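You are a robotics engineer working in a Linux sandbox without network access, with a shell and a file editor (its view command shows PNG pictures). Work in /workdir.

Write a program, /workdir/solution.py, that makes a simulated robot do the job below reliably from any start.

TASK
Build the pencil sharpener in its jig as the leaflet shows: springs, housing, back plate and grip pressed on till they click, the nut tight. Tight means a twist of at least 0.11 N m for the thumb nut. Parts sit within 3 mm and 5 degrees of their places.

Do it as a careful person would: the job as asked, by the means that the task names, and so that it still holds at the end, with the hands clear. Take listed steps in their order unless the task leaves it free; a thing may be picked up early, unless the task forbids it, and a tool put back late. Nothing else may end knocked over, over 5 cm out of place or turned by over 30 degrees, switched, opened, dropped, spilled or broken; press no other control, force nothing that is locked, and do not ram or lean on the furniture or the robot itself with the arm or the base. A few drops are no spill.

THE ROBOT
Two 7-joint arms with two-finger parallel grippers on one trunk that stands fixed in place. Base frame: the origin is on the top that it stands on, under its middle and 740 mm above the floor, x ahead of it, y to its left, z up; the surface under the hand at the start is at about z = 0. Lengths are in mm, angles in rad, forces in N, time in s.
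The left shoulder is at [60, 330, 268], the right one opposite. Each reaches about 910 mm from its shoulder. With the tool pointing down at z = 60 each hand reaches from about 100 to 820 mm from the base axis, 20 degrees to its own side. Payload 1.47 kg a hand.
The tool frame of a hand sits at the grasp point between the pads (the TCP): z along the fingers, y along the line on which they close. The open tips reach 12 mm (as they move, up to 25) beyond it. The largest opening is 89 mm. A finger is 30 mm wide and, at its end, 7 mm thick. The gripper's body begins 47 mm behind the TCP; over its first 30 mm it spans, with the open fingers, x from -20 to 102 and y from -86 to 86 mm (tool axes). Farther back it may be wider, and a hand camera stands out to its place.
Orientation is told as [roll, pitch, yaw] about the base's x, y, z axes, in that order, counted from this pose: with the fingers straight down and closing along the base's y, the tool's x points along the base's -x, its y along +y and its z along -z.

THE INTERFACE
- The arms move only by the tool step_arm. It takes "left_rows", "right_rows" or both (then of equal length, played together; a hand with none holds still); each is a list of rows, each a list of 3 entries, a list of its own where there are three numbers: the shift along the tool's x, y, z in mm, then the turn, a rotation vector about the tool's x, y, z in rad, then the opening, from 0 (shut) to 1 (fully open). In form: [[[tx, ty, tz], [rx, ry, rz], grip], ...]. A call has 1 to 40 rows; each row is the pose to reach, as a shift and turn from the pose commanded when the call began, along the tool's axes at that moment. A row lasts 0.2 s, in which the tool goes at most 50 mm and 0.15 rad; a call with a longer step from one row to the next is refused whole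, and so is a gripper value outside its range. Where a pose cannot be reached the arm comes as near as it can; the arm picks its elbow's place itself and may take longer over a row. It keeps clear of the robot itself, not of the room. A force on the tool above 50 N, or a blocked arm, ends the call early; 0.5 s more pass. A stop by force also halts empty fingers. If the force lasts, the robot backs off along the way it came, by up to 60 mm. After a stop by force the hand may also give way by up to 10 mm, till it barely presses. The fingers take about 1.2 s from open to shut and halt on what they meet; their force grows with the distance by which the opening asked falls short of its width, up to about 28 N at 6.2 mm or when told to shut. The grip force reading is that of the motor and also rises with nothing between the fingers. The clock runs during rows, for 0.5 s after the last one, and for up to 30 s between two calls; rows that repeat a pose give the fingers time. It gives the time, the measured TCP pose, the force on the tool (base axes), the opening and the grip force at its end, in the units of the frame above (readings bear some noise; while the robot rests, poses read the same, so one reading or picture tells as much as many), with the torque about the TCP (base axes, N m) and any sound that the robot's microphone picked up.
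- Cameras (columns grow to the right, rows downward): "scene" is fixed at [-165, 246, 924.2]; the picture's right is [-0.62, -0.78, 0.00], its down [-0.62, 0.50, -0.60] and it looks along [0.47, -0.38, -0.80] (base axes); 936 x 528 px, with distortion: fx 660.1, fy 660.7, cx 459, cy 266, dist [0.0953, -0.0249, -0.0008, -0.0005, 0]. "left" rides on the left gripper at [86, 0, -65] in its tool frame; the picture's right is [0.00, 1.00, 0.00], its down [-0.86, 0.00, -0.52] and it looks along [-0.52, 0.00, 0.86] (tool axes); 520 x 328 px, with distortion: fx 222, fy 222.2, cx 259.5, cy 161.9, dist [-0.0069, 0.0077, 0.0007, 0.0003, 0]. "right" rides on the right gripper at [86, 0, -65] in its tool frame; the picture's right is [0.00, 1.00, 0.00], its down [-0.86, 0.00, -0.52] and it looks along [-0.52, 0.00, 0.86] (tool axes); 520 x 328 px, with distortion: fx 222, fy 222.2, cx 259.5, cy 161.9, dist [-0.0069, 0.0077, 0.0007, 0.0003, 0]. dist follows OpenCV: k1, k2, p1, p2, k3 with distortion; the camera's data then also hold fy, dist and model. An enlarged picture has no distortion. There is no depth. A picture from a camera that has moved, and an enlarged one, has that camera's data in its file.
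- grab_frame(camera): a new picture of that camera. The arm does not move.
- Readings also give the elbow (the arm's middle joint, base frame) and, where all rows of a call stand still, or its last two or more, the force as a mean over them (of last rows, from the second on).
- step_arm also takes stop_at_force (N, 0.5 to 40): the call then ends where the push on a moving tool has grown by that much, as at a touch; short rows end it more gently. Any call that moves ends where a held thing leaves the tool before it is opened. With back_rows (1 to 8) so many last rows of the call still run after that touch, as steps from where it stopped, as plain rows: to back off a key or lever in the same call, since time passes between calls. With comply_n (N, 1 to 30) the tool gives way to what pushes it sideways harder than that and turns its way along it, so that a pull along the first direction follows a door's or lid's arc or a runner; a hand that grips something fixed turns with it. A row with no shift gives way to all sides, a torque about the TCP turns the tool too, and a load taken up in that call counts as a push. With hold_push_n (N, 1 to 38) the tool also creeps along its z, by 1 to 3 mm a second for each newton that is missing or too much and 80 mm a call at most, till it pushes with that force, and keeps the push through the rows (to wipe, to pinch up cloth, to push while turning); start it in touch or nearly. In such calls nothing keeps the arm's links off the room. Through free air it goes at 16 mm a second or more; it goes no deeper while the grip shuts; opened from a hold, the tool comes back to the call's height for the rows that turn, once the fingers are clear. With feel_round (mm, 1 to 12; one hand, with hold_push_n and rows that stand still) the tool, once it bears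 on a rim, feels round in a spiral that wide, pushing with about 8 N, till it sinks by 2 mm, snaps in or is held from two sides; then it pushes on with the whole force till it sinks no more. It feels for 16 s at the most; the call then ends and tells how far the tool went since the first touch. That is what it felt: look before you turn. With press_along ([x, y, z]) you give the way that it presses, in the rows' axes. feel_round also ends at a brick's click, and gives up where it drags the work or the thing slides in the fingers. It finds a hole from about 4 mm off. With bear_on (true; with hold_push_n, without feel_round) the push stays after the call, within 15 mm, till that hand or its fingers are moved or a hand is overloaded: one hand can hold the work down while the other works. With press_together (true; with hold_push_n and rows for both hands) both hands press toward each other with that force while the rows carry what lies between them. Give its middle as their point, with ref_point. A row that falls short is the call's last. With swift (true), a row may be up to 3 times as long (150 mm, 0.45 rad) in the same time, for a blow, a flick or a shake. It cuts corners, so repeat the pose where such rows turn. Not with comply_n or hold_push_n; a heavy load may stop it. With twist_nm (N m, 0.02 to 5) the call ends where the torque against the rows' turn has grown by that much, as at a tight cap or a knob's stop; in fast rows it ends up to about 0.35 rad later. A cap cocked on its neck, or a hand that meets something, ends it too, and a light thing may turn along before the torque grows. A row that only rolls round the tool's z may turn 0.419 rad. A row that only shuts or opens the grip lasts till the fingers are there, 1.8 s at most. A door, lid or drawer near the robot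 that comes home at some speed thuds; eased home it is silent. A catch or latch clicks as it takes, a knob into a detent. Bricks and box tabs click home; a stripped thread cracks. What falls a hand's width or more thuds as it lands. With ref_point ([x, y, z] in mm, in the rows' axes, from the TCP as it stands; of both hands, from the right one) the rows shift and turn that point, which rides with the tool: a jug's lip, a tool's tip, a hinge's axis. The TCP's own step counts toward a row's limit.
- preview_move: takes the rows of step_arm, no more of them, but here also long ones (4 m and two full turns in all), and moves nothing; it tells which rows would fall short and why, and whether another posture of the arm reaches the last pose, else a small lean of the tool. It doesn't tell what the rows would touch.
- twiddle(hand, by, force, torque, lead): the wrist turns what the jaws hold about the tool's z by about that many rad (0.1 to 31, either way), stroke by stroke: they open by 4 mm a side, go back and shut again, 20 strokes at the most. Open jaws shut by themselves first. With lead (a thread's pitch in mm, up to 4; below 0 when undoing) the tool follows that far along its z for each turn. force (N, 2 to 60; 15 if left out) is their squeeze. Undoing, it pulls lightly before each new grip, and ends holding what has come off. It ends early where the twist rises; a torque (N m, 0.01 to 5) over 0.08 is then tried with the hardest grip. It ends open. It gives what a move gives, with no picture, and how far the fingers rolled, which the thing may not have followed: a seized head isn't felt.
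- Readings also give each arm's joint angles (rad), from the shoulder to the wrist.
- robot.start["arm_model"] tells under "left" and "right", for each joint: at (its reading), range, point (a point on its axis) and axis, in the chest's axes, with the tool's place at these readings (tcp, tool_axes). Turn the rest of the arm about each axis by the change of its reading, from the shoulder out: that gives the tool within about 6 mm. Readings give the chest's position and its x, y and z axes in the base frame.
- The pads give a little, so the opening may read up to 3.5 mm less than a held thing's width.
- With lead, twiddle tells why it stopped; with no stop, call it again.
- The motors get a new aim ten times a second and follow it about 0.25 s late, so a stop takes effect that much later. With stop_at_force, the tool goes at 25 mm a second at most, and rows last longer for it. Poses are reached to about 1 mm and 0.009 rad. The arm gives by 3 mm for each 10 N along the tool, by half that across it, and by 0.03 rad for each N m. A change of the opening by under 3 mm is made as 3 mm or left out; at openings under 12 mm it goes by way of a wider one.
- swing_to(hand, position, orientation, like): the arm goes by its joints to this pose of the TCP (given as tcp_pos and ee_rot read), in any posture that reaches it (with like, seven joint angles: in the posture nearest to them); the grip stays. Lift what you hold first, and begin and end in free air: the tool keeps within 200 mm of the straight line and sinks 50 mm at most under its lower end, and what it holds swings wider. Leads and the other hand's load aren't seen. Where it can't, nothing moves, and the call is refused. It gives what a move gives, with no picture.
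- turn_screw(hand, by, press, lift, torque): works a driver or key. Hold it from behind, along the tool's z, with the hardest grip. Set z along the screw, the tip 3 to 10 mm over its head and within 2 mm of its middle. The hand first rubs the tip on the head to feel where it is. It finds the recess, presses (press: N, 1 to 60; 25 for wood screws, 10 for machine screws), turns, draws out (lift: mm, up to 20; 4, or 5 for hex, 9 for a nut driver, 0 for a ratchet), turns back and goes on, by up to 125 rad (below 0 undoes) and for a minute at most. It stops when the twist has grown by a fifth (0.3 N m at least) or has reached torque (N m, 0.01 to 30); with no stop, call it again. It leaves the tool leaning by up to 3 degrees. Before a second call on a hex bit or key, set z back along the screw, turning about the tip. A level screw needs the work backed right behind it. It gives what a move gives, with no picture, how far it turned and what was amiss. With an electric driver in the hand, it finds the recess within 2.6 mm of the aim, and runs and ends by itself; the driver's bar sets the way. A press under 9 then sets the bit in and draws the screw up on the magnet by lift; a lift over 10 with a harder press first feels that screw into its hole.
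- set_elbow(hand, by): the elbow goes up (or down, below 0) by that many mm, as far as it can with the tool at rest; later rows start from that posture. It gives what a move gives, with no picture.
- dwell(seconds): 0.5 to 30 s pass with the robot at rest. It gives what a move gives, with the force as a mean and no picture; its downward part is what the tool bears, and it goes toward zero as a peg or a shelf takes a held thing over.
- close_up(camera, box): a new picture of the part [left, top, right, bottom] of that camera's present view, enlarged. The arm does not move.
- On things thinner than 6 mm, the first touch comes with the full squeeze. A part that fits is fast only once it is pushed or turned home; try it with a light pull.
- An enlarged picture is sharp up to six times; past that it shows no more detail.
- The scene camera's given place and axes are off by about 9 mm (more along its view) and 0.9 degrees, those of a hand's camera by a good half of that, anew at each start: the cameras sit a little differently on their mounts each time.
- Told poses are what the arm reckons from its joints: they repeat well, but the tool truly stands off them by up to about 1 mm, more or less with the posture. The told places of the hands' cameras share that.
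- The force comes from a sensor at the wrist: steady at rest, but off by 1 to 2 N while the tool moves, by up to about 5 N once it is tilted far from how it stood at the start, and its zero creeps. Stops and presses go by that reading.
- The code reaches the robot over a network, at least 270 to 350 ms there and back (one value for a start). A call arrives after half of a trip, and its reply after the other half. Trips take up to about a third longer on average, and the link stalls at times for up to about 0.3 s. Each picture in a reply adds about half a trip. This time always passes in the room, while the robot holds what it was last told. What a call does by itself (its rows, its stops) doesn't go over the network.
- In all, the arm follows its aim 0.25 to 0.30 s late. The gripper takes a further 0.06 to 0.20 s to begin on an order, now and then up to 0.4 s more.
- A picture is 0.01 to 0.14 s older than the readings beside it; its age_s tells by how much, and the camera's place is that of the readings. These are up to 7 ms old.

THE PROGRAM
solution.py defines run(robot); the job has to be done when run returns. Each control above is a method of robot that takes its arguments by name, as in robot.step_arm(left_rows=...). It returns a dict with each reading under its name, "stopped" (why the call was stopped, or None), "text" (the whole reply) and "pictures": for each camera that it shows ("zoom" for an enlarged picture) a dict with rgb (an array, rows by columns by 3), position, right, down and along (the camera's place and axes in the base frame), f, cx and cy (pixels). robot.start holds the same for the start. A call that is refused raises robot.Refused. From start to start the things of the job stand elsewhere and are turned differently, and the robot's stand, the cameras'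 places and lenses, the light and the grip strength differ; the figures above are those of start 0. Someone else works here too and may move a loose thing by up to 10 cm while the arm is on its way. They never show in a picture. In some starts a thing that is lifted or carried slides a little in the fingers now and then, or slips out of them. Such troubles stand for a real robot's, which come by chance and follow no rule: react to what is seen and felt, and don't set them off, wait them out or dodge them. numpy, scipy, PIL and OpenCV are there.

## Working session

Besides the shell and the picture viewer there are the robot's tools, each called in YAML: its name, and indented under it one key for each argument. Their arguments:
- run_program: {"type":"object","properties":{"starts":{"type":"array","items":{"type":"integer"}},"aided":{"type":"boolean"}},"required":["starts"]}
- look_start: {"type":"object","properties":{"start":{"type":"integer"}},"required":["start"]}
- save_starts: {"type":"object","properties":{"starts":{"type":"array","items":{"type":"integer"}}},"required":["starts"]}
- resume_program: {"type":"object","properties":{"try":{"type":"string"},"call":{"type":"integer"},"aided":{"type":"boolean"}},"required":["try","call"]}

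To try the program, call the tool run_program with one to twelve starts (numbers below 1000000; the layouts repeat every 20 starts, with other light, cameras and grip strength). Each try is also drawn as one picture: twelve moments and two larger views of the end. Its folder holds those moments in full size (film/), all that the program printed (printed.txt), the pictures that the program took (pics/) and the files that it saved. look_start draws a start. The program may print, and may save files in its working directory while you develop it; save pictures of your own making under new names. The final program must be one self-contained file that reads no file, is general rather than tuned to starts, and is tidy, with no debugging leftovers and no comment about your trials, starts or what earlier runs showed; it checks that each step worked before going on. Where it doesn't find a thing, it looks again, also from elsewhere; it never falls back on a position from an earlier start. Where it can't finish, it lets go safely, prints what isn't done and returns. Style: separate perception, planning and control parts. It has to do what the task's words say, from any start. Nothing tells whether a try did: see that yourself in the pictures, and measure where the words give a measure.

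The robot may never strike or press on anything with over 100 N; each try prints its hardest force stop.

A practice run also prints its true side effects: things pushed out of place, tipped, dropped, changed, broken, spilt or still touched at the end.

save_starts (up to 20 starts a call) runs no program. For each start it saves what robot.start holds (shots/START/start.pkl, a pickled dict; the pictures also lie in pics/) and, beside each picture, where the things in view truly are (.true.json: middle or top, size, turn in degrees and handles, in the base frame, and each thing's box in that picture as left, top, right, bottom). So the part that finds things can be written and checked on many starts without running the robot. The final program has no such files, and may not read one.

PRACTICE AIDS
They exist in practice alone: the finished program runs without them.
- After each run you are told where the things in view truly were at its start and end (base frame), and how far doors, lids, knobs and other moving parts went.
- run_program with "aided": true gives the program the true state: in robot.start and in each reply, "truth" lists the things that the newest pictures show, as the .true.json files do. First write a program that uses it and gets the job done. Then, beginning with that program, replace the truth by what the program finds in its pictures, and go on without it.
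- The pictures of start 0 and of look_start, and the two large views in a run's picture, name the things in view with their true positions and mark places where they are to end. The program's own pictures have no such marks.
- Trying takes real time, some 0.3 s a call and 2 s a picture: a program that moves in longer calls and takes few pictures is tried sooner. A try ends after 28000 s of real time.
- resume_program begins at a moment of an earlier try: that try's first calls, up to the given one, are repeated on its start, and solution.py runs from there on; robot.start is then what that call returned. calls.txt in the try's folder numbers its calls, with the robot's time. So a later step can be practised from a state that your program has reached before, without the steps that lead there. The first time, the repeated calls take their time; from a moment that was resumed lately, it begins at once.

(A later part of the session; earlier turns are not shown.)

```bash
cd /workdir && cat src/00_head.py src/10_shape.py src/15_parts.py
```

```text
"""Builds the pencil sharpener in its jig, step by step as the leaflet shows.

Sections: geometry, part models, perception, planning, control, the job.
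Lengths are in mm, angles in rad, forces in N.  Poses are 4x4 matrices.
A hand's frame has its origin at the TCP, z towards the wrist and x away from the camera.
The jig's frame has its origin under the spindle, on the table, and x towards the chuck's tabs.
"""
from contextlib import suppress
from dataclasses import dataclass, replace
from functools import cached_property, partial
from itertools import islice, product

import cv2
import numpy as np
from scipy.spatial import Delaunay, cKDTree
from scipy.spatial.transform import Rotation

# =============================================================================
# Geometry
# =============================================================================

def rigid(rotation=np.eye(3), position=(0, 0, 0)):
    pose = np.eye(4)
    pose[:3, :3], pose[:3, 3] = rotation, position
    return pose


def flat(x=0.0, y=0.0, z=0.0, yaw=0.0):
    """Pose of an upright thing."""
    c, s = np.cos(yaw), np.sin(yaw)
    return rigid([[c, -s, 0], [s, c, 0], [0, 0, 1]], (x, y, z))


def leaning(lean):
    """A turn about y that tips z towards -x."""
    return from_vector([0, 0, 0, 0, -lean, 0])


def inverse(pose):
    return rigid(pose[:3, :3].T, -pose[:3, :3].T @ pose[:3, 3])


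def apply(pose, points):
    return np.asarray(points, float) @ pose[:3, :3].T + pose[:3, 3]


def from_vector(vector):
    """Pose from a shift and a rotation vector."""
    return rigid(Rotation.from_rotvec(vector[3:]).as_matrix(), vector[:3])


def to_vector(pose):
    return np.r_[pose[:3, 3], Rotation.from_matrix(pose[:3, :3]).as_rotvec()]


def shifted(pose, dx=0.0, dy=0.0, dz=0.0):
    return flat(dx, dy, dz) @ pose


def yaw_of(pose):
    return float(np.arctan2(-pose[0, 1], pose[1, 1]))


def upright(pose):
    return flat(*pose[:3, 3], yaw_of(pose))


def between(a, b, share):
    return a @ from_vector(share * to_vector(inverse(a) @ b))


def steps_along(poses, shift, turn):
    """The poses after the first, with others put between them so that no step is longer than this shift and turn."""
    path = []
    for start, goal in zip(poses, poses[1:]):
        step = to_vector(inverse(start) @ goal)
        n = int(max(1, np.ceil(np.linalg.norm(step[:3]) / shift), np.ceil(np.linalg.norm(step[3:]) / turn)))
        path += [between(start, goal, (i + 1) / n) for i in range(n)]
    return path


def distance(a, b):
    return float(np.linalg.norm(a[:3, 3] - b[:3, 3]))


def distance_across(a, b):
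    return float(np.linalg.norm(a[:2, 3] - b[:2, 3]))


def grid(low, high, step):
    x, y = np.meshgrid(np.arange(low[0] + step / 2, high[0], step), np.arange(low[1] + step / 2, high[1], step))
    return np.c_[x.ravel(), y.ravel()]


def at_height(xy, z):
    return np.c_[xy, np.full(len(xy), z)]


def tilt_of(pose):
    return float(np.arccos(min(1.0, abs(pose[2, 2]))))


def wrap(angle, period=2 * np.pi):
    return (angle + period / 2) % period - period / 2


def unit(vectors):
    return vectors / np.maximum(np.linalg.norm(vectors, axis=-1, keepdims=True), 1e-9)


def cross2(a, b):
    return a[..., 0] * b[..., 1] - a[..., 1] * b[..., 0]


# =============================================================================
# Part models
# =============================================================================

@dataclass
class Prism:
    """An upright solid between two heights; its first loop is the outline, the others are holes."""
    loops: list
    low: float
    high: float
    colour: str = ""
    clear: bool = False

    def __post_init__(self):
        self.starts = np.vstack(self.loops)
        self.runs = np.vstack([np.roll(loop, -1, 0) - loop for loop in self.loops])
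        self.corner_min, self.corner_max = self.starts.min(0), self.starts.max(0)

    def covers(self, xy):
        rise = xy[:, None, 1] - self.starts[:, 1]
        spans = (rise >= 0) != (rise - self.runs[:, 1] >= 0)
        left = cross2(self.runs, xy[:, None] - self.starts) * self.runs[:, 1] > 0
        return (spans & left).sum(1) % 2 == 1

    @cached_property
    def corners(self):
        return np.r_[at_height(self.loops[0], self.low), at_height(self.loops[0], self.high)]

    def face(self, step):
        """Points inside the top face."""
        xy = grid(self.corner_min, self.corner_max, step)
        return at_height(xy[self.covers(xy)], self.high)

    def border(self, step):
        """Points round the top face."""
        counts = np.ceil(np.linalg.norm(self.runs, axis=1) / step).astype(int)
        xy = [start + np.outer(np.arange(n) / max(n, 1), run) for start, run, n in zip(self.starts, self.runs, counts)]
        return at_height(np.vstack(xy), self.high)

    def blocks(self, points, eye):
        """Which of the sight lines from the points to the eye pass through this solid."""
        rays = eye - points
        slope = np.where(np.abs(rays[:, 2]) < 1e-6, 1e-6, rays[:, 2])
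        t = np.sort(np.c_[self.low - points[:, 2], self.high - points[:, 2]] / slope[:, None], axis=1).clip(0, 1)
        a, b = points[:, :2] + t[:, :1] * rays[:, :2], points[:, :2] + t[:, 1:] * rays[:, :2]
        near = np.flatnonzero((t[:, 1] > t[:, 0]) & (np.maximum(a, b) > self.corner_min).all(1)
                              & (np.minimum(a, b) < self.corner_max).all(1))
        hit = np.zeros(len(points), bool)
        if len(near):
            a, step = a[near], (b - a)[near, None]
            gap = self.starts - a[:, None]
            det = cross2(step, self.runs) + 1e-12
            s, u = cross2(gap, self.runs) / det, cross2(gap, step) / det
            hit[near] = ((s > 0) & (s < 1) & (u >= 0) & (u < 1)).any(1) | self.covers(a)
        return hit


class Shape:
    """A rigid thing: solids that hide and collide, and points on the edges that a camera can see.

    An edge point has a tangent and an outward direction.  With a radius it lies inside a rounded
    edge or on a cylinder's axis, and what is seen is the silhouette at that distance from it.
    """

    def __init__(self, spacing=1.0):
        self.spacing = spacing
        self.prisms = []
        self.rows = []
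        self._edges = None

    @property
    def edges(self):
        if self._edges is None:
            table = np.vstack(self.rows)
            self._edges = table[:, :3], table[:, 3:6], table[:, 6:9], table[:, 9], table[:, 10]
        return self._edges

    @cached_property
    def tops(self):
        """Points on what a hand meets from above."""
        return np.vstack([points for p in self.prisms for points in (p.border(4 * self.spacing), p.face(8 * self.spacing))])

    @cached_property
    def corners(self):
        return np.vstack([prism.corners for prism in self.prisms])

    @cached_property
    def radius(self):
        return float(np.linalg.norm(self.corners[:, :2], axis=1).max())

    @cached_property
    def height(self):
        return float(self.corners[:, 2].max())

    @cached_property
    def bounds(self):
        (x0, y0, low), (x1, y1, high) = self.corners.min(0), self.corners.max(0)
        return Prism([rectangle(x0, x1, y0, y1)], low, high)

    def count(self, length, least=2):
        return max(least, int(round(length / self.spacing)))

    def add(self, points, tangents, outward, radius=0.0, weight=1.0):
        n = len(points)
        self.rows.append(np.c_[points, np.broadcast_to(tangents, (n, 3)), np.broadcast_to(outward, (n, 3)),
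                               np.full(n, radius), np.full(n, weight)])
        self._edges = None

    def line(self, a, b, outward, radius=0.0, weight=1.0):
        a, b = np.array(a, float), np.array(b, float)
        n = self.count(np.linalg.norm(b - a))
        self.add(a + np.outer((np.arange(n) + 0.5) / n, b - a), unit(b - a), outward, radius, weight)

    def arc(self, x, y, z, r, start=0.0, sweep=2 * np.pi, side=1, radius=0.0, weight=1.0):
        n = self.count(r * sweep, int(sweep * 4))
        angle = start + sweep * (np.arange(n) + 0.5) / n
        c, s, zero = np.cos(angle), np.sin(angle), np.zeros(n)
        self.add(np.c_[x + r * c, y + r * s, zero + z], np.c_[-s, c, zero], np.c_[side * c, side * s, zero + 0.5],
                 radius, weight)

    def flanks(self, x, y, r, low, high, weight=1.0):
        """The two silhouettes of an upright cylinder."""
        for a, b in ((low, high), (high, low)):
            self.line((x, y, a), (x, y, b), (0, 0, 0), r, weight)

    def rim(self, x0, x1, y0, y1, z, corners=(0, 0), side=1, radius=0.0, weight=1.0):
        """A level rectangle; corners are the radii at its low-x and high-x ends."""
        back, front = corners
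        self.line((x0 + back, y0, z), (x1 - front, y0, z), (0, -side, 0.5), radius, weight)
        self.line((x0 + back, y1, z), (x1 - front, y1, z), (0, side, 0.5), radius, weight)
        self.line((x0, y0 + back, z), (x0, y1 - back, z), (-side, 0, 0.5), radius, weight)
        self.line((x1, y0 + front, z), (x1, y1 - front, z), (side, 0, 0.5), radius, weight)
        for x, y, r, start in corner_arcs(x0, x1, y0, y1, corners):
            if r > 1:
                self.arc(x, y, z, r, start, np.pi / 2, side, radius, weight)

    def uprights(self, x0, x1, y0, y1, low, high, corners=(0, 0), weight=1.0):
        for x, y, r, start in corner_arcs(x0, x1, y0, y1, corners):
            middle = start + np.pi / 4
            self.line((x, y, low), (x, y, high), (np.cos(middle), np.sin(middle), 0), r, weight)

    def solid(self, outline, low, high, colour, holes=(), clear=False):
        self.prisms.append(Prism([outline, *holes], low, high, colour, clear))

    def box(self, x0, x1, y0, y1, low, high, colour, corners=(0, 0), holes=(), bevel=0.0, weight=1.0, foot=0.5):
        """A block; its top edges may be rounded by the bevel, and its foot line counts less."""
        y0, y1 = sorted((y0, y1))
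        self.solid(rectangle(x0, x1, y0, y1, corners), low, high - 0.6 * bevel, colour, holes)
        inner = tuple(max(0.0, r - bevel) for r in corners)
        self.rim(x0 + bevel, x1 - bevel, y0 + bevel, y1 - bevel, high - bevel, inner, 1, bevel, weight)
        if foot:
            self.rim(x0, x1, y0, y1, low + 0.5 * bevel, corners, weight=weight * foot)
        self.uprights(x0, x1, y0, y1, low + bevel, high - bevel, corners, weight)

    def guide(self, x0, x1, y0, y1, low, high, colour, inset, taper):
        """A block whose top is chamfered."""
        y0, y1 = sorted((y0, y1))
        self.box(x0, x1, y0, y1, low, high - taper, colour)
        self.solid(rectangle(x0 + inset, x1 - inset, y0 + inset, y1 - inset), high - taper, high, colour)
        self.rim(x0 + inset, x1 - inset, y0 + inset, y1 - inset, high, weight=0.5)

    def cylinder(self, x, y, r, low, high, colour, bore=0.0, bevel=0.0, weight=1.0, foot=0.5):
        self.solid(circle(x, y, r), low, high - 0.6 * bevel, colour, [circle(x, y, bore)] if bore else ())
        self.flanks(x, y, r, low + bevel, high - bevel, weight)
        self.arc(x, y, high - bevel, r - bevel, radius=bevel, weight=weight)
        if foot:
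            self.arc(x, y, low + bevel, r, weight=weight * foot)
        if bore:
            self.arc(x, y, high - bevel, bore, side=-1, weight=weight)

    def pin(self, x, y, r, low, high, colour, tip, taper=2.0, weight=1.0):
        """A rod whose end tapers to the tip radius."""
        self.solid(circle(x, y, r), low, high - taper, colour)
        self.solid(circle(x, y, tip), high - taper, high, colour)
        self.flanks(x, y, r, low + 1, high - taper, weight)
        self.arc(x, y, high, tip, weight=weight)

    def teeth(self, count, root, tip, z, phase=0.0, weight=1.0):
        """The outline of a gear's teeth, inner ones if the tip radius is the smaller."""
        side = np.sign(tip - root)
        for middle in phase + np.arange(count) * 2 * np.pi / count:
            angles = middle + np.array([-0.7, -0.3, -0.13, 0.13, 0.3]) * 2 * np.pi / count
            corners = np.c_[np.cos(angles), np.sin(angles)] * np.c_[[root, root, tip, tip, root]]
            for a, b in zip(corners, corners[1:]):
                self.line((*a, z), (*b, z), (*(side * unit(b - a)[::-1] * [1, -1]), 0.5), weight=weight)


def joined(bodies):
    """One shape made of several upright ones, given as (shape, pose)."""
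    whole = Shape()
    for shape, pose in bodies:
        pose = upright(pose)
        turn, (x, y, z) = pose[:3, :3].T, pose[:3, 3]
        points, tangents, outward, radius, weight = shape.edges
        whole.rows.append(np.c_[apply(pose, points), tangents @ turn, outward @ turn, radius, weight])
        whole.prisms += [Prism([loop @ turn[:2, :2] + (x, y) for loop in p.loops], p.low + z, p.high + z, p.colour, p.clear)
                         for p in shape.prisms]
    return whole


def corner_arcs(x0, x1, y0, y1, corners):
    back, front = corners
    return [(x1 - front, y1 - front, front, 0.0), (x0 + back, y1 - back, back, np.pi / 2),
            (x0 + back, y0 + back, back, np.pi), (x1 - front, y0 + front, front, 1.5 * np.pi)]


def rectangle(x0, x1, y0, y1, corners=(0, 0)):
    return np.array([(x + r * np.cos(start + a), y + r * np.sin(start + a))
                     for x, y, r, start in corner_arcs(x0, x1, y0, y1, corners)
                     for a in np.linspace(0, np.pi / 2, 7 if r > 0 else 1)])


def circle(x, y, r):
    angle = np.linspace(0, 2 * np.pi, 16 if r < 6 else 32, endpoint=False)
    return np.c_[x + r * np.cos(angle), y + r * np.sin(angle)]


BODY = (-82, 30, -29, 29)
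BODY_CORNERS = (4.4, 13.5)
RODS = [(16.5, 16.5), (-16.5, -16.5)]
POSTS = [(-16.5, 16.5), (16.5, -16.5)]
ROLLER_ORBIT, CRANK_LENGTH = 10.5, 46.0


def jig_shape():
    shape = Shape(1.2)
    shape.box(-96, 54, -45, 45, 0, 10, "dark", corners=(4, 4), bevel=0.9)
    shape.box(-85.5, -29.5, -34, 34, 10, 22.5, "grey")
    shape.guide(-29.5, -23.5, -20, 20, 10, 15.5, "grey", 1.0, 1.5)
    for side in (1, -1):
        shape.box(-38, -14, side * 45, side * 67, 0, 3, "dark")
        shape.guide(6, 22, side * 23.5, side * 35.5, 10, 22.5, "grey", 1.0, 1.5)
        shape.guide(23.5, 29.5, side * 16, side * 22, 10, 15.5, "grey", 1.0, 1.5)
        for x0, x1, y0, y1 in ((-78, -66, 29.5, 35.5), (6, 18, 29.5, 35.5), (-88.5, -82.5, 12, 24), (30.5, 34.5, 16, 22)):
            shape.guide(x0, x1, side * y0, side * y1, 10, 28, "brass", 1.0, 2.0)
    return shape


def block_shape():
    shape = Shape(1.5)
    shape.box(-100, 100, -25, 25, 0, 12, "wood", corners=(4.4, 4.4), bevel=0.5)
    return shape


def chuck_shape():
    shape = Shape(1.0)
    shape.box(-23, 23, -23, 23, 0, 12, "brass", corners=(7.5, 7.5), bevel=0.7, holes=[circle(0, 0, 5.5)])
    shape.arc(0, 0, 11.5, 5.5, side=-1)
    for side, (x, y) in zip((1, -1), RODS):
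        shape.pin(x, y, 2.5, 12, 46, "steel", 1.5)
        shape.box(23, 40, side * 5, side * 13, 0, 10, "cream", bevel=1, weight=0.5)
    return shape


def front_plate_shape():
    shape = Shape(1.0)
    window, bores = (-75.5, -32.5, -23.5, 23.5), [(0, 0, 4.55)] + [(x, y, 3.1) for x, y in RODS]
    shape.box(*BODY, 0, 8, "teal", BODY_CORNERS, [rectangle(*window)] + [circle(*bore) for bore in bores], bevel=0.5)
    for z in (0, 8):
        shape.rim(*window, z, side=-1)
        for x, y, r in bores:
            shape.arc(x, y, z, r, side=-1)
    shape.cylinder(0, 0, 11, 8, 12.5, "teal", bore=8.4)
    for x, y in POSTS:
        shape.cylinder(x, y, 4, 8, 48, "teal")
        shape.pin(x, y, 2, 48, 58, "teal", 1.2)
    for lip in ((-21, 9, 24, 25.6), (-21, 9, -25.6, -24), (25, 26.6, -9, 9), (-78.6, -77, -9, 9)):
        shape.box(*lip, 8, 12, "teal", bevel=0.6, weight=0.4)
    return shape


def spring_shape():
    shape = Shape(0.5)
    shape.cylinder(0, 0, 5.25, 0, 20, "steel", weight=0.3)
    shape.cylinder(0, 0, 5.4, 20, 29, "black", bevel=0.4)
    return shape


def drawer_shape():
    shape = Shape(1.0)
    shape.box(-21, 21, -23, 23, 0, 54, "clear")
    shape.prisms[0].clear = True
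    shape.solid(rectangle(12.6, 16.7, -19.7, 19.7), 54, 54.1, "red")
    shape.rim(12.6, 16.7, -19.7, 19.7, 54.1, weight=2)
    return shape


def sleeve_shape(radius, height, bore, colour):
    shape = Shape(0.5)
    shape.cylinder(0, 0, radius, 0, height, colour, bore=bore, bevel=0.4)
    return shape


def spindle_shape():
    shape = Shape(0.5)
    shape.cylinder(0, 0, 3.5, 2, 10, "steel")
    shape.cylinder(0, 0, 8, 10, 15, "steel")
    shape.box(6.5, 14.8, -4.5, 4.5, 10.5, 14.3, "steel")
    shape.pin(ROLLER_ORBIT, 0, 2, 14.3, 40, "steel", 1.2)
    shape.cylinder(0, 0, 4, 15, 65, "steel")
    shape.box(-2.8, 2.8, -2.8, 2.8, 65, 71, "steel", weight=2, foot=1)
    shape.pin(0, 0, 2.5, 72, 84, "steel", 1.5, taper=1)
    return shape


def roller_shape():
    shape = Shape(0.5)
    shape.cylinder(0, 0, 6, 0, 22, "steel", weight=0.4)
    shape.solid(circle(0, 0, 5), 22, 28, "brass", [circle(0, 0, 2.3)])
    shape.arc(0, 0, 28, 2.3, side=-1, weight=3)
    return shape


def ring_gear_shape():
    shape = Shape(0.8)
    shape.solid(circle(0, 0, 21), 0, 8, "cream", [circle(0, 0, 15.5)])
    shape.flanks(0, 0, 21, 0, 8)
    for z, weight in ((0, 0.5), (8, 1.0)):
        shape.arc(0, 0, z, 21, weight=weight)
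    for x, y in POSTS:
        shape.cylinder(x, y, 4.7, 0, 8, "cream", bore=2.4, weight=2)
    return shape


def housing_shape():
    shape = Shape(1.5)
    inside, corners = (-79, 27, -26, 26), (1.4, 10.5)
    shape.box(*BODY, 0, 52, "red", BODY_CORNERS, [rectangle(*inside, corners)])
    for z in (0, 52):
        shape.rim(*inside, z, corners, side=-1)
    return shape


def back_plate_shape():
    shape = Shape(1.2)
    shape.box(*BODY, 3, 11, "teal", BODY_CORNERS, [circle(0, 0, 4.6)], bevel=0.6)
    shape.arc(0, 0, 11, 4.6, side=-1, weight=2)
    return shape


def crank_shape():
    shape = Shape(0.6)
    taper = np.arcsin((9 - 6) / CRANK_LENGTH)
    ends = [(0, 9, -np.pi / 2 - taper, np.pi + 2 * taper), (-CRANK_LENGTH, 6, np.pi / 2 + taper, np.pi - 2 * taper)]
    outline = [(x + r * np.cos(a), r * np.sin(a)) for x, r, start, sweep in ends for a in start + np.linspace(0, sweep, 12)]
    shape.solid(np.array(outline), 0, 8, "steel", [rectangle(-3.2, 3.2, -3.2, 3.2)])
    for z in (0, 8):
        for x, r, start, sweep in ends:
            shape.arc(x, 0, z, r, start, sweep)
        shape.line((*outline[11], z), (*outline[12], z), (0, 1, 0.5))
        shape.line((*outline[23], z), (*outline[0], z), (0, -1, 0.5))
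    for x, r, _, _ in ends:
        shape.flanks(x, 0, r, 0, 8)
    shape.rim(-3.2, 3.2, -3.2, 3.2, 8, side=-1, weight=2.5)
    shape.pin(-CRANK_LENGTH, 0, 2.5, 8, 24, "steel", 1.5)
    return shape


def grip_shape():
    shape = Shape(0.5)
    shape.cylinder(0, 0, 7.6, 0, 16.7, "cream", foot=1)
    for r, high in ((8.6, 20), (6.5, 25)):
        shape.solid(circle(0, 0, r), 19, high, "cream")
        shape.arc(0, 0, high, r)
    return shape


def nut_shape():
    shape = Shape(0.6)
    shape.cylinder(0, 0, 12, 4, 13, "brass", weight=0.5)
    shape.arc(0, 0, 13, 2.8, side=-1, weight=3)
    return shape


def leaflet_shape():
    """A white sheet on a board that leans back towards x."""
    shape = Shape(4.0)
    foot, top, half = np.array([-97.5, 0, 5]), np.array([52, 0, 263]), np.array([0, 210, 0])
    for side, end in ((-1, foot), (1, top)):
        shape.line(foot + side * half, top + side * half, (0, side, 0))
        shape.line(end - half, end + half, side * unit(top - foot))
    stairs = np.linspace(foot, top, 21)
    for (x0, _, z0), (x1, _, z1) in zip(stairs, stairs[1:]):
        shape.solid(rectangle(x0, x1 + 4, -210, 210), z0 - 5, z1, "white", clear=True)
    return shape


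def arm_base_shape():
    shape = Shape(2.0)
    shape.solid(circle(0, 0, 63), 0, 10, "white")
    for low, high in ((0, 30), (30, 60), (60, 100), (100, 150), (150, 210)):
        shape.solid(circle(0, 0, 47), low, high, "white")
    shape.solid(circle(0, 0, 60), 210, 320, "white")
    return shape


def trunk_shape():
    shape = Shape(2.0)
    for low, high in ((0, 20), (20, 60)):
        shape.solid(circle(0, 0, 50), low, high, "dark")
    shape.solid(rectangle(-50, 75, -25, 25), 85, 118, "dark")
    shape.solid(circle(-75, 0, 36), 85, 125, "dark")
    for low in range(120, 720, 40):
        shape.solid(circle(-0.3 * (low - 100), 0, 25), low, low + 40, "dark")
    return shape


FULL_OPENING = 88.8
PAD_HALF_WIDTH = 16.0
TOOL_AXES = np.array([-1.0, 1.0, -1.0])


def finger_reach(opening):
    """How far the tips lie beyond the TCP; the fingers swing on links."""
    return float(np.sqrt(55 ** 2 - (opening / 2 - 8.93) ** 2) - 30.04)


def finger_boxes(opening):
    """The fingers as boxes (x0, x1, y0, y1, z0) in the hand's frame, each reaching up to the wrist."""
    tip, gap = -finger_reach(opening), opening / 2
    finger = [(-16, 16, gap, gap + 7, tip), (-8, 8, gap + 7, gap + 14, tip + 8), (-18, 18, gap, gap + 30, tip + 41),
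              (-20, 20, gap, gap + 42, tip + 55)]
    return finger + [(x0, x1, -y1, -y0, z) for x0, x1, y0, y1, z in finger]


def hand_boxes(opening):
    return finger_boxes(opening) + [(-102, 38, -38, 38, 47), (-48, 48, -48, 48, 130)]


def fingers_shape(opening):
    """What the fingers hide from the hand's own camera."""
    shape = Shape()
    for x0, x1, y0, y1, z in finger_boxes(opening):
        shape.solid(rectangle(x0, x1, y0, y1), z, 80, "black")
    return shape


@dataclass
class Grasp:
    """Where the fingers take a part: a spot on it, the height of the tips, its width there and the hand's heading.

    aside puts the spot that far towards the camera's edge of the pads.  A leaning hand's tips are lowest at that edge.
    """
    x: float
    y: float
    tip: float
    width: float
    yaw: float
    aside: float = 0.0
    lean: float = 0.0

    @property
    def hand(self):
        """The hand's pose in the part's frame."""
        corner = flat(self.x, self.y, self.tip, self.yaw) @ flat(self.aside - PAD_HALF_WIDTH) @ leaning(self.lean)
        return corner @ flat(PAD_HALF_WIDTH, 0, finger_reach(self.width))

    @property
    def opening(self):
        return min(self.width + 12, FULL_OPENING)


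def grasps(x, y, tip, width, yaw=np.pi, ways=2, aside=0.0):
    return [Grasp(x, y, tip, width, yaw + i * 2 * np.pi / ways, aside) for i in range(ways)]


@dataclass(eq=False)
class Part:
    """A thing on the table, and for the sharpener's parts how it is taken and fitted.

    turns: in how many ways it looks the same when turned.  seat: its place in the jig's frame.
    halts: the heights above the seat at which it is lined up, each with the part that it has to meet.
    grasps: how it is held to be fitted, best first.  handles: how else it may be held to be moved.
    rest: the height above the seat at which it comes to a stop, or is let go if the fingers have no room lower down.
    peek: how far the hand stands back along its x at a halt, so that the part doesn't hide what it has to meet.
    touch: the force at which its last descent is stopped.
    sure: the score from which on a search counts as having found it.
    """
    name: str
    shape: Shape
    turns: int = 1
    seat: np.ndarray = None
    halts: list = ()
    grasps: list = ()
    handles: list = ()
    rest: float = 0.0
    slides_home: bool = False
    clicks: bool = False
    peek: float = 0.0
    touch: float = 5.0
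    sure: float = 0.55


ROUND = 24
TABLE_HEIGHT = 0.4
CRANK_SAG = 0.16
TRUNK, ARM_BASE = trunk_shape(), arm_base_shape()
JIG = Part("jig", jig_shape(), seat=flat(), sure=0.47)
BLOCK = Part("pegged block", block_shape())
LEAFLET = Part("leaflet", leaflet_shape())
CHUCK = Part("chuck", chuck_shape(), 1, flat(0, 0, 10), [(21, JIG)], grasps(-11.75, 0, 3, 46),
             grasps(*RODS[0], 20, 5, ways=12) + grasps(*RODS[1], 20, 5, ways=12))
FRONT = Part("front plate", front_plate_shape(), 1, flat(0, 0, 22.5), [(38, JIG)], grasps(-20, 0, 2, 58),
             grasps(*POSTS[0], 28, 8, ways=12) + grasps(*POSTS[1], 28, 8, ways=12))
SPRINGS = [Part(f"spring {i + 1}", spring_shape(), ROUND, flat(x, y, 30.5), [(30, CHUCK)], grasps(0, 0, 20, 10.8, 0.75 * np.pi),
                rest=2.2, clicks=True) for i, (x, y) in enumerate(RODS)]
BUSH = Part("bush", sleeve_shape(8, 14, 4.05, "brass"), ROUND, flat(0, 0, 30.5), [(48, FRONT), (8, FRONT)],
            grasps(0, 0, 8, 16, 1.25 * np.pi, aside=12.7), grasps(0, 0, 3, 16, ways=1), rest=1.5, slides_home=True, touch=1.5)
DRAWER = Part("drawer", drawer_shape(), 1, flat(-54, 0, 22.5), [(16, FRONT)], grasps(0, 0, 32, 46),
              grasps(0, 0, 32, 42, np.pi / 2), sure=0.42)
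SPINDLE = Part("spindle", spindle_shape(), 1, flat(0, 0, 34.5, np.pi), [(14, BUSH)], grasps(0, 0, 46, 8, 0))
ROLLER = Part("roller", roller_shape(), ROUND, flat(-ROLLER_ORBIT, 0, 49.5), [(29, SPINDLE)], grasps(0, 0, 20, 12),
              rest=13, slides_home=True, peek=3)
RING = Part("ring gear", ring_gear_shape(), 2, flat(0, 0, 70.5), [(14, FRONT)], grasps(0, 0, 2, 42, 0.75 * np.pi),
            [Grasp(0, 0, 1.5, 42, 0.75 * np.pi + turn) for turn in (0, -0.3, 0.3, -0.55, 0.55)] + [Grasp(0, 0, 1.5, 56, np.pi / 4)])
HOUSING = Part("housing", housing_shape(), 1, flat(0, 0, 30.5), [(56, FRONT), (8, FRONT)], grasps(-26, 0, 36, 58),
               grasps(-80.5, 0, 36, 3, np.pi / 2) + grasps(28.5, 0, 36, 3, np.pi / 2), rest=1.4, clicks=True)
BACK = Part("back plate", back_plate_shape(), 1, flat(0, 0, 79.5), [(41, SPINDLE), (7, HOUSING)], grasps(-22, 0, 4.5, 58),
            rest=0.7, clicks=True)
COLLAR = Part("collar", sleeve_shape(9, 8, 4.85, "black"), ROUND, flat(0, 0, 90.5), [(32, SPINDLE)], grasps(0, 0, 2, 18, ways=4),
              grasps(0, 0, 0.6, 18, ways=1), peek=8)
CRANK = Part("crank", crank_shape(), 1, flat(0, 0, 99.5), [(23, SPINDLE)], grasps(-8, 0, 2, 18),
             grasps(-CRANK_LENGTH, 0, 10, 5, ways=24), peek=8)
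NUT = Part("thumb nut", nut_shape(), ROUND, flat(0, 0, 107.5), [(15, SPINDLE)], grasps(0, 0, 5, 24, ways=4),
           grasps(0, 0, 2, 24, ways=1), rest=5, peek=12, touch=3)
GRIP = Part("grip", grip_shape(), ROUND, flat(-CRANK_LENGTH, 0, 107.5), [(20, CRANK)], grasps(0, 0, 10, 17, ways=4),
            rest=0.9, clicks=True, peek=6, sure=0.38)
STEPS = [CHUCK, FRONT, *SPRINGS, BUSH, DRAWER, SPINDLE, ROLLER, RING, HOUSING, BACK, COLLAR, CRANK, NUT, GRIP]
PEGS = {SPINDLE: flat(-70, 0, 2), ROLLER: flat(-15, 0, 12), SPRINGS[0]: flat(30, 0, 12), SPRINGS[1]: flat(75, 0, 12)}
TURNING = [SPINDLE, ROLLER, CRANK, NUT, GRIP]
```

```bash
cd /workdir && cat src/20_view.py src/30_fit.py src/35_search.py
```

```text
# =============================================================================
# Perception
# =============================================================================

class View:
    """An undistorted picture by a hand's camera (x right, y down, z along the view), and how the hand stood."""

    def __init__(self, picture, hand, mount, opening):
        self.rgb = picture["rgb"]
        self.focal = picture["f"]
        self.centre = np.array([picture["cx"], picture["cy"]])
        self.size = np.array(self.rgb.shape[1::-1])
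        self.hand, self.opening, self.fingers = hand, opening, (fingers_shape(opening), hand)
        self.pose = hand @ mount
        self._slopes = {}

    @cached_property
    def channels(self):
        """Brightness and two colour differences."""
        r, g, b = cv2.split(self.rgb.astype(np.float32))
        return cv2.merge([(r + g + b) / 3, r - g, (r + g) / 2 - b])

    def free_of(self, bodies=()):
        """One in the picture; zero at its border and where the fingers or these bodies are."""
        mask = np.zeros(self.size[::-1], np.float32)
        mask[1:-1, 1:-1] = 1
        for shape, pose in (self.fingers, *bodies):
            for prism in shape.prisms:
                pixels = self.project(apply(pose, prism.corners)).clip(-9999, 9999).astype(np.int32)
                cv2.fillConvexPoly(mask, cv2.convexHull(pixels), 0)
        return cv2.erode(mask, np.ones((7, 7)))

    @cached_property
    def clear(self):
        return self.free_of()

    def sample(self, picture, points):
        """A picture's values where these points show; zero outside it."""
        if not len(points):
            return np.zeros((0, *picture.shape[2:]))
        pixels = self.project(points).astype(np.float32)
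        rows = pixels.reshape(len(pixels), -1, 2)
        values = cv2.remap(picture, rows[..., 0], rows[..., 1], cv2.INTER_LINEAR)
        return values.reshape(*pixels.shape[:-1], *picture.shape[2:])

    def tints(self, points, bodies):
        """Brightness, red over green and yellow over blue, as logarithms, at those of the points that can be seen."""
        points = points[(self.sample(self.clear, points) > 0.99) & ~hidden(points, self.pose[:3, 3], bodies)]
        r, g, b = np.log(self.sample(self.rgb, points) + 6.0).T
        return np.c_[(r + g + b) / 3, r - g, (r + g) / 2 - b]

    def project(self, points):
        local = (points - self.pose[:3, 3]) @ self.pose[:3, :3]
        return self.centre + self.focal * local[..., :2] / np.maximum(local[..., 2:], 1.0)

    def rays(self, pixels):
        pixels = (np.asarray(pixels, float) - self.centre) / self.focal
        return np.concatenate([pixels, np.ones_like(pixels[..., :1])], -1) @ self.pose[:3, :3].T

    def onto_plane(self, pixels, z):
        rays = self.rays(pixels)
        return self.pose[:3, 3] + rays * (z - self.pose[2, 3]) / np.minimum(rays[..., 2:], -1e-3)

    def contains(self, pixels, margin=3):
        return ((pixels > margin) & (pixels < self.size - 1 - margin)).all(-1)

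    def slopes(self, blur):
        """The channels' gradients by column and by row, and the brightness."""
        if blur not in self._slopes:
            picture = cv2.GaussianBlur(self.channels, (0, 0), blur)
            self._slopes[blur] = [cv2.Scharr(picture, -1, dx, 1 - dx, scale=blur / 32) for dx in (1, 0)]
            self._slopes[blur].append(picture[..., 0] + 25.0)
        return self._slopes[blur]

    def edge_strength(self, pixels, normals, offsets, blur):
        """At places along each normal: the slope across the edge, and its contrast if it runs the expected way."""
        tangents = normals[:, ::-1] * [-1, 1]
        across = along = level = 0.0
        for slide in (-1.5 * blur, 0.0, 1.5 * blur):
            at = ((pixels + slide * tangents)[:, None] + offsets[:, None] * normals[:, None]).astype(np.float32)
            gx, gy, light = (cv2.remap(g, at[..., 0], at[..., 1], cv2.INTER_LINEAR, borderMode=cv2.BORDER_REPLICATE)
                             for g in self.slopes(blur))
            across = across + gx * normals[:, None, :1] + gy * normals[:, None, 1:]
            along = along + gx * tangents[:, None, :1] + gy * tangents[:, None, 1:]
            level = level + light
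        size = np.linalg.norm(across, axis=2)
        return size, np.maximum(0.0, size - 0.8 * np.linalg.norm(along, axis=2)) / level


def hidden(points, eye, bodies):
    """Which points the bodies, as (shape, pose), hide from the eye."""
    result = np.zeros(len(points), bool)
    for shape, pose in bodies:
        back = inverse(pose)
        local, local_eye = apply(back, points), apply(back, eye)
        behind = np.flatnonzero(~result & shape.bounds.blocks(local, local_eye))
        for prism in shape.prisms:
            if len(behind) and not prism.clear:
                hit = prism.blocks(local[behind], local_eye)
                result[behind[hit]], behind = True, behind[~hit]
    return result


def contour(shape, pose, eye):
    """The shape's edge points as seen from the eye: places, tangents, outward directions and which of them exist."""
    points, tangents, outward, radius, _ = shape.edges
    standing = (radius > 0) & (np.abs(tangents[:, 2]) > 0.99)
    points, tangents, outward = apply(pose, points), tangents @ pose[:3, :3].T, outward @ pose[:3, :3].T
    sight = unit(points - eye)
    side = unit(np.cross(tangents, sight))
    facing = (side * outward).sum(1)
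    side[facing < -1e-6] *= -1
    on_corner = np.abs(outward).sum(1) > 1e-6
    exists = ~(standing & on_corner & (np.abs(facing) < 0.7))
    outward = np.where(standing[:, None], side, outward)
    on_silhouette = standing | ((outward * sight).sum(1) > -0.35)
    side = np.where(on_silhouette[:, None], side, unit(outward + 0.5 * pose[:3, 2]))
    return points + radius[:, None] * side, tangents, outward, exists


class EdgeTrace:
    """The visible edge points of a shape in one view, with the picture's edges along their normals."""

    def __init__(self, view, shape, pose, others, reach, blur=1.0):
        eye = view.pose[:3, 3]
        points, tangents, outward, exists = contour(shape, pose, eye)
        pixels = view.project(points)
        index = np.flatnonzero(exists & view.contains(pixels))
        index = index[~hidden(points[index] + 0.25 * outward[index], eye, [(shape, pose)])]
        free = points[index] + 0.25 * outward[index] + 0.8 * unit(eye - points[index])
        index = index[~hidden(free, eye, [view.fingers, *others])]
        self.view, self.index = view, index
        self.points, self.pixels = points[index], pixels[index]
        run = view.project(self.points + 0.01 * tangents[index]) - self.pixels
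        self.normals = unit(run)[:, ::-1] * [1, -1]
        self.scale = view.focal / np.linalg.norm(pose[:3, 3] - eye)
        self.weights = shape.edges[4][index] * np.minimum(1.0, np.linalg.norm(run, axis=1) / 0.01 / self.scale + 0.1)
        steps = int(np.ceil(max(4.0, reach * self.scale) / (0.6 * blur)))
        self.offsets = np.arange(-steps, steps + 1) * 0.6 * blur
        if len(index):
            size, strength = view.edge_strength(self.pixels, self.normals, self.offsets, blur)
            self._find_peaks(size, strength)

    def _find_peaks(self, size, strength):
        before, here, after = size[:, :-2], size[:, 1:-1], size[:, 2:]
        peak = (here > before) & (here >= after)
        quality = strength[:, 1:-1] ** 2
        quality = np.where(peak, quality / (quality + 0.025 ** 2), 0.0)
        bend = np.minimum(before - 2 * here + after, -1e-9)
        place = self.offsets[1:-1] + np.clip(0.5 * (before - after) / bend, -1, 1) * (self.offsets[1] - self.offsets[0])
        best = np.argsort(-quality, axis=1)[:, :max(4, len(self.offsets) // 8)]
        self.peaks, self.quality = np.take_along_axis(place, best, 1), np.take_along_axis(quality, best, 1)

    def displacement(self, points):
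        return ((self.view.project(points) - self.pixels) * self.normals).sum(-1)

    def match(self, shift, width):
        """For edge points shifted along their normals: how far off the picture's edge is, and how sure that is."""
        miss = self.peaks - shift[:, None]
        share = self.quality * np.exp(-0.5 * (miss / width) ** 2)
        total = share.sum(1)
        return (share * miss).sum(1) / (total + 1e-9), total / (total + 0.25), share.max(1)


@dataclass
class Fit:
    """A pose found in pictures, and the share of its edges that the pictures bear out."""
    pose: np.ndarray
    score: float


def best_of(fits):
    return max(fits, key=lambda fit: fit.score, default=Fit(flat(), 0.0))


def sensitivities(trace, pivot):
    """How far each edge point moves across its edge, in pixels, for small shifts and turns about the pivot."""
    arms = trace.points - pivot[:3, 3]
    moves = [np.broadcast_to(axis, arms.shape) for axis in pivot[:3, :3].T]
    moves += [np.cross(axis, arms) for axis in pivot[:3, :3].T]
    return np.stack([trace.displacement(trace.points + 1e-4 * move) / 1e-4 for move in moves], 1)


def traces_of(views, shape, pose, others, width):
    traces = []
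    for view in views:
        scale = view.focal / np.linalg.norm(pose[:3, 3] - view.pose[:3, 3])
        trace = EdgeTrace(view, shape, pose, others, 2.5 * width, 1.0 if width * scale < 5 else 2.0)
        if len(trace.index):
            traces.append(trace)
    return traces


def settle(traces, jacobians, width, spread, offset):
    """The step in the unknowns that lays the edge points on the pictures' edges, given their prior spread."""
    step = np.zeros(len(spread))
    for _ in range(8):
        matrix, pull = np.diag(spread ** -2.0), -(offset + step) / spread ** 2
        for trace, jacobian in zip(traces, jacobians):
            pixels = max(0.8, width * trace.scale)
            miss, sure, _ = trace.match(jacobian @ step, pixels)
            weight = sure * trace.weights / (3 * pixels ** 2)
            matrix += jacobian.T @ (jacobian * weight[:, None])
            pull += jacobian.T @ (weight * miss)
        step += np.linalg.solve(matrix, pull)
    return step


def rate(views, shape, pose, others=(), width=0.25):
    traces = traces_of(views, shape, pose, others, width)
    if not traces:
        return Fit(pose, 0.0)
    found = np.concatenate([t.match(np.zeros(len(t.index)), max(1.0, width * t.scale))[2] for t in traces])
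    weights = np.concatenate([t.weights for t in traces])
    return Fit(pose, float(found @ weights / (weights.sum() + 3)))


def refine(views, shape, pose, spread, others=(), widths=(1.5, 0.8, 0.4, 0.2, 0.2), pivot=None, width=0.25):
    """Fits a shape's pose; spread is the uncertainty of the given pose along and about the pivot's axes."""
    pivot = pose if pivot is None else pivot
    spread, rest = np.array(spread, float), inverse(pivot) @ pose
    offset = np.zeros(6)
    for stage in widths:
        frame = pivot @ from_vector(offset)
        traces = traces_of(views, shape, frame @ rest, others, stage)
        step = settle(traces, [sensitivities(trace, frame) for trace in traces], stage, spread, offset)
        offset = to_vector(from_vector(offset) @ from_vector(step))
    return rate(views, shape, pivot @ from_vector(offset) @ rest, others, width)


def calibrate(views, shape, pose, others, mount):
    """Fits the camera's mount, together with the pose of a thing that it has seen with the hand at several headings."""
    spread = np.array([10, 10, 0.05, 0.002, 0.002, 0.1, 5, 5, 5, 0.01, 0.01, 0.01])
    offset = np.zeros(12)
    for width in (4, 3, 2, 1.2, 0.7, 0.4, 0.25, 0.2, 0.2):
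        frame = pose @ from_vector(offset[:6])
        traces = traces_of(views, shape, frame, others, width)
        jacobians = [np.c_[sensitivities(t, frame), -sensitivities(t, t.view.pose)] for t in traces]
        offset += settle(traces, jacobians, width, spread, offset)
        for view in views:
            view.pose = view.hand @ mount @ from_vector(offset[6:])
    return rate(views, shape, pose @ from_vector(offset[:6]), others), mount @ from_vector(offset[6:])


# Bounds on brightness, red over green and yellow over blue, as logarithms of the ratios to the table.
TINTS = {"teal": ((-3, -3, -3), (0.2, -0.1, 0.0)), "red": ((-3, 0.25, 0.0), (0.3, 3, 3)),
         "brass": ((-1, 0.04, 0.3), (1, 0.4, 1.2)), "wood": ((-0.5, 0.05, 0.15), (0.5, 0.25, 0.5)),
         "cream": ((-0.1, -0.02, 0.06), (1, 0.15, 0.3)), "black": ((-3, -0.2, -0.2), (-0.25, 0.2, 0.2))}


class EdgeMap:
    """The edges in some views as they would lie on a level plane, at 1 mm a pixel; directions are kept as doubled angles."""

    def __init__(self, views, low, high, z, known=()):
        self.low = np.floor(low)
        size = (np.ceil(high) - self.low).astype(int)
        self.edges, seen = np.zeros((*size[::-1], 2), np.float32), np.zeros(size[::-1], np.float32)
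        for view in views:
            outline = view.onto_plane(view.size * [(0, 0), (1, 0), (1, 1), (0, 1)], z)[:, :2] - self.low
            first, last = outline.min(0).clip(0, size).astype(int), outline.max(0).clip(0, size).astype(int)
            if (last - first > 8).all():
                edges, weight = self._flattened(view, view.free_of(known), self.low + first, last - first, z)
                window = np.s_[first[1]:last[1], first[0]:last[0]]
                self.edges[window] += edges * weight[..., None]
                seen[window] += weight
        self.edges /= np.maximum(seen, 0.05)[..., None]

    @staticmethod
    def _flattened(view, mask, corner, size, z):
        x, y = np.meshgrid(corner[0] + np.arange(size[0]), corner[1] + np.arange(size[1]))
        points = np.dstack([x, y, np.full(x.shape, z)])
        pixels = view.project(points).astype(np.float32)
        height = view.pose[2, 3] - z
        weight = (height / np.linalg.norm(points - view.pose[:3, 3], axis=2)) ** 2
        weight *= (weight > 0.2) * cv2.remap(mask, pixels[..., 0], pixels[..., 1], cv2.INTER_NEAREST)
        picture = cv2.GaussianBlur(view.channels, (0, 0), max(0.5, 0.4 * view.focal / height))
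        picture = cv2.remap(picture, pixels[..., 0], pixels[..., 1], cv2.INTER_LINEAR, borderMode=cv2.BORDER_REPLICATE)
        picture = cv2.GaussianBlur(picture, (0, 0), 0.7)
        gx, gy = (cv2.Scharr(picture, -1, dx, 1 - dx, scale=1 / 32) for dx in (1, 0))
        doubled = np.dstack([(gx * gx - gy * gy).sum(2), (2 * gx * gy).sum(2)])
        floor = (0.025 * (picture[..., :1] + 25.0)) ** 2
        return doubled / (np.linalg.norm(doubled, axis=2, keepdims=True) + floor), weight.astype(np.float32)

    def matches(self, points, tangents, weights, period, count):
        """The best places and yaws, as (score, x, y, yaw), for a flat figure that repeats after that period."""
        middle = (points.min(0) + points.max(0)) / 2
        radius = np.linalg.norm(points - middle, axis=1).max()
        cell = int(np.clip(round(radius / 16), 1, 4))
        rows, columns = np.array(self.edges.shape[:2]) // cell
        edges = self.edges[:rows * cell, :columns * cell].reshape(rows, cell, columns, cell, 2).mean((1, 3))
        half = int(radius / cell) + 2
        edges = cv2.copyMakeBorder(edges, half, half, half, half, cv2.BORDER_CONSTANT)
        direction, found = 2 * np.arctan2(tangents[:, 0], -tangents[:, 1]), []
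        for yaw in np.arange(0, period, 2 * cell / radius) if period else [0.0]:
            turn = flat(yaw=yaw)[:2, :2]
            column, row = np.round((points - middle) @ turn.T / cell).astype(int).T + half
            figure = np.zeros((2 * half + 1, 2 * half + 1, 2), np.float32)
            np.add.at(figure, (row, column), np.c_[np.cos(direction + 2 * yaw), np.sin(direction + 2 * yaw)] * weights[:, None])
            scores = cv2.matchTemplate(edges, figure, cv2.TM_CCORR) / weights.sum()
            for _ in range(count if not period else 3):
                _, score, _, place = cv2.minMaxLoc(scores)
                cv2.circle(scores, place, max(6, half // 2), -1.0, -1)
                centre = self.low + (np.array(place) + 0.5) * cell - 0.5
                found.append((score, centre, yaw, centre - turn @ middle))
        best = []
        for score, centre, yaw, origin in sorted(found, key=lambda match: -match[0]):
            if all(np.linalg.norm(centre - c) > radius / 2 or abs(wrap(yaw - a, period or 1)) > 0.6 for _, c, a, _ in best):
                best.append((score, centre, yaw, origin))
                if len(best) == count:
                    break
        return [(score, *origin, yaw) for score, _, yaw, origin in best]


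def main_face(shape):
    """The height at which the shape has the most level edges, and those edges."""
    points, tangents, _, radius, weights = shape.edges
    heights = np.where(np.abs(tangents[:, 2]) < 0.01, points[:, 2] + radius, np.inf)
    levels = np.unique(heights[np.isfinite(heights)].round())[::-1]
    z = max(levels, key=lambda level: weights[np.abs(heights - level) < 1.6].sum())
    near = np.abs(heights - z) < 1.6
    return float(np.mean(heights[near])), points[near, :2], tangents[near, :2], weights[near]


def best_views(views, shape, pose, count):
    """The views that show most of a thing, and largest."""
    points = apply(pose, shape.edges[0][::7])

    def worth(view):
        pixels = view.project(points)
        column, row = pixels[view.contains(pixels)].astype(int).T
        return (view.clear[row, column].sum() / len(points)) ** 2 * view.focal / np.linalg.norm(pose[:3, 3] - view.pose[:3, 3])

    worths = np.array([worth(view) for view in views])
    return [views[i] for i in np.argsort(-worths)[:count] if worths[i] > 0.05]


def share_in_view(views, shape, pose, others):
    points = apply(pose, shape.edges[0][::5] + (0, 0, 0.5))
    seen = [(view.sample(view.clear, points) > 0.5) & ~hidden(points, view.pose[:3, 3], others)
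            for view in best_views(views, shape, pose, 3)]
    return float(np.any(seen, 0).mean()) if seen else 0.0


def colour_match(views, shape, pose, others):
    """The share of its top faces that show the right tint beside the grey table, for the worst of a shape's colours."""
    matches, bodies = {}, [(shape, pose), *others]
    beside = apply(pose, at_height(circle(0, 0, shape.radius + 8), 0.5))
    for view in views:
        table = view.tints(beside, bodies)
        for prism in shape.prisms:
            if prism.colour in TINTS and len(table) > 3:
                tints = view.tints(apply(pose, prism.face(2 * shape.spacing) + (0, 0, 0.5)), bodies) - np.median(table, 0)
                low, high = TINTS[prism.colour]
                matches.setdefault(prism.colour, []).extend(((tints > low) & (tints < high)).all(1))
    return min([float(np.mean(found)) for found in matches.values() if len(found) > 5], default=1.0)


def examine(views, shape, pose, turns, others):
    """Fits a thing that may stand at about this pose; the score tells how well edges and colours agree."""
    views = best_views(views, shape, pose, 3)
    spread = (4, 4, 0.05, 1e-4, 1e-4, 1e-4 if turns == ROUND else 0.06)
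    fit = refine(views, shape, pose, spread, others, (2.5, 1.5, 0.8, 0.6), width=0.6)
    return replace(fit, score=fit.score * min(1.0, 0.3 + 1.4 * colour_match(views, shape, fit.pose, others)))


def search(views, shape, turns, low, high, others):
    """The best fit for a thing that stands in full view on the table, within a rectangle and apart from the others."""
    face, points, tangents, weights = main_face(shape)
    edges = EdgeMap(views, low, high, TABLE_HEIGHT + face, others)
    matches = edges.matches(points, tangents, weights, 0.0 if turns == ROUND else 2 * np.pi / turns, 6)
    fits = [examine(views, shape, flat(x, y, TABLE_HEIGHT, yaw), turns, others)
            for score, x, y, yaw in matches if score > 0.6 * matches[0][0]]
    best = best_of(fit for fit in fits if share_in_view(views, shape, fit.pose, others) > 0.8)
    if turns == 1 and best.score > 0.2:
        middle = flat(*(shape.prisms[0].corner_min + shape.prisms[0].corner_max) / 2)
        poses = [best.pose @ middle @ flat(yaw=quarter * np.pi / 2) @ inverse(middle) for quarter in (1, 2, 3)]
        best = best_of([best, *(examine(views, shape, pose, turns, others) for pose in poses)])
    return best


def find_leaflet(view, jig):
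    """The leaflet is the bright board beyond the jig."""
    light = cv2.morphologyEx(view.channels[..., 0], cv2.MORPH_CLOSE, np.ones((9, 9)))
    picture = cv2.merge([np.log(cv2.GaussianBlur(light, (0, 0), 1.5) + 10), view.clear])
    points, _, outward = (column[::3] for column in LEAFLET.shape.edges[:3])
    places = at_height(grid((120, -300), (460, 300), 8), 0)
    best = Fit(jig, 0.0)
    for yaw in np.arange(-0.7, 0.71, 0.03):
        inner, outer = (view.sample(picture, apply(jig, places[:, None] + apply(flat(yaw=yaw), points + reach * outward)))
                        for reach in (-8, 8))
        seen = inner[..., 1] * outer[..., 1]
        scores = ((inner[..., 0] - outer[..., 0]).clip(-0.2, 0.2) * seen).sum(1) / (0.2 * seen.sum(1) + 4)
        best = best_of([best, Fit(jig @ flat(*places[scores.argmax()], yaw), float(scores.max()))])
    return replace(best, pose=refine([view], LEAFLET.shape, best.pose, (5, 5, 0.1, 1e-4, 1e-4, 0.02), widths=(4, 2.5)).pose)
```

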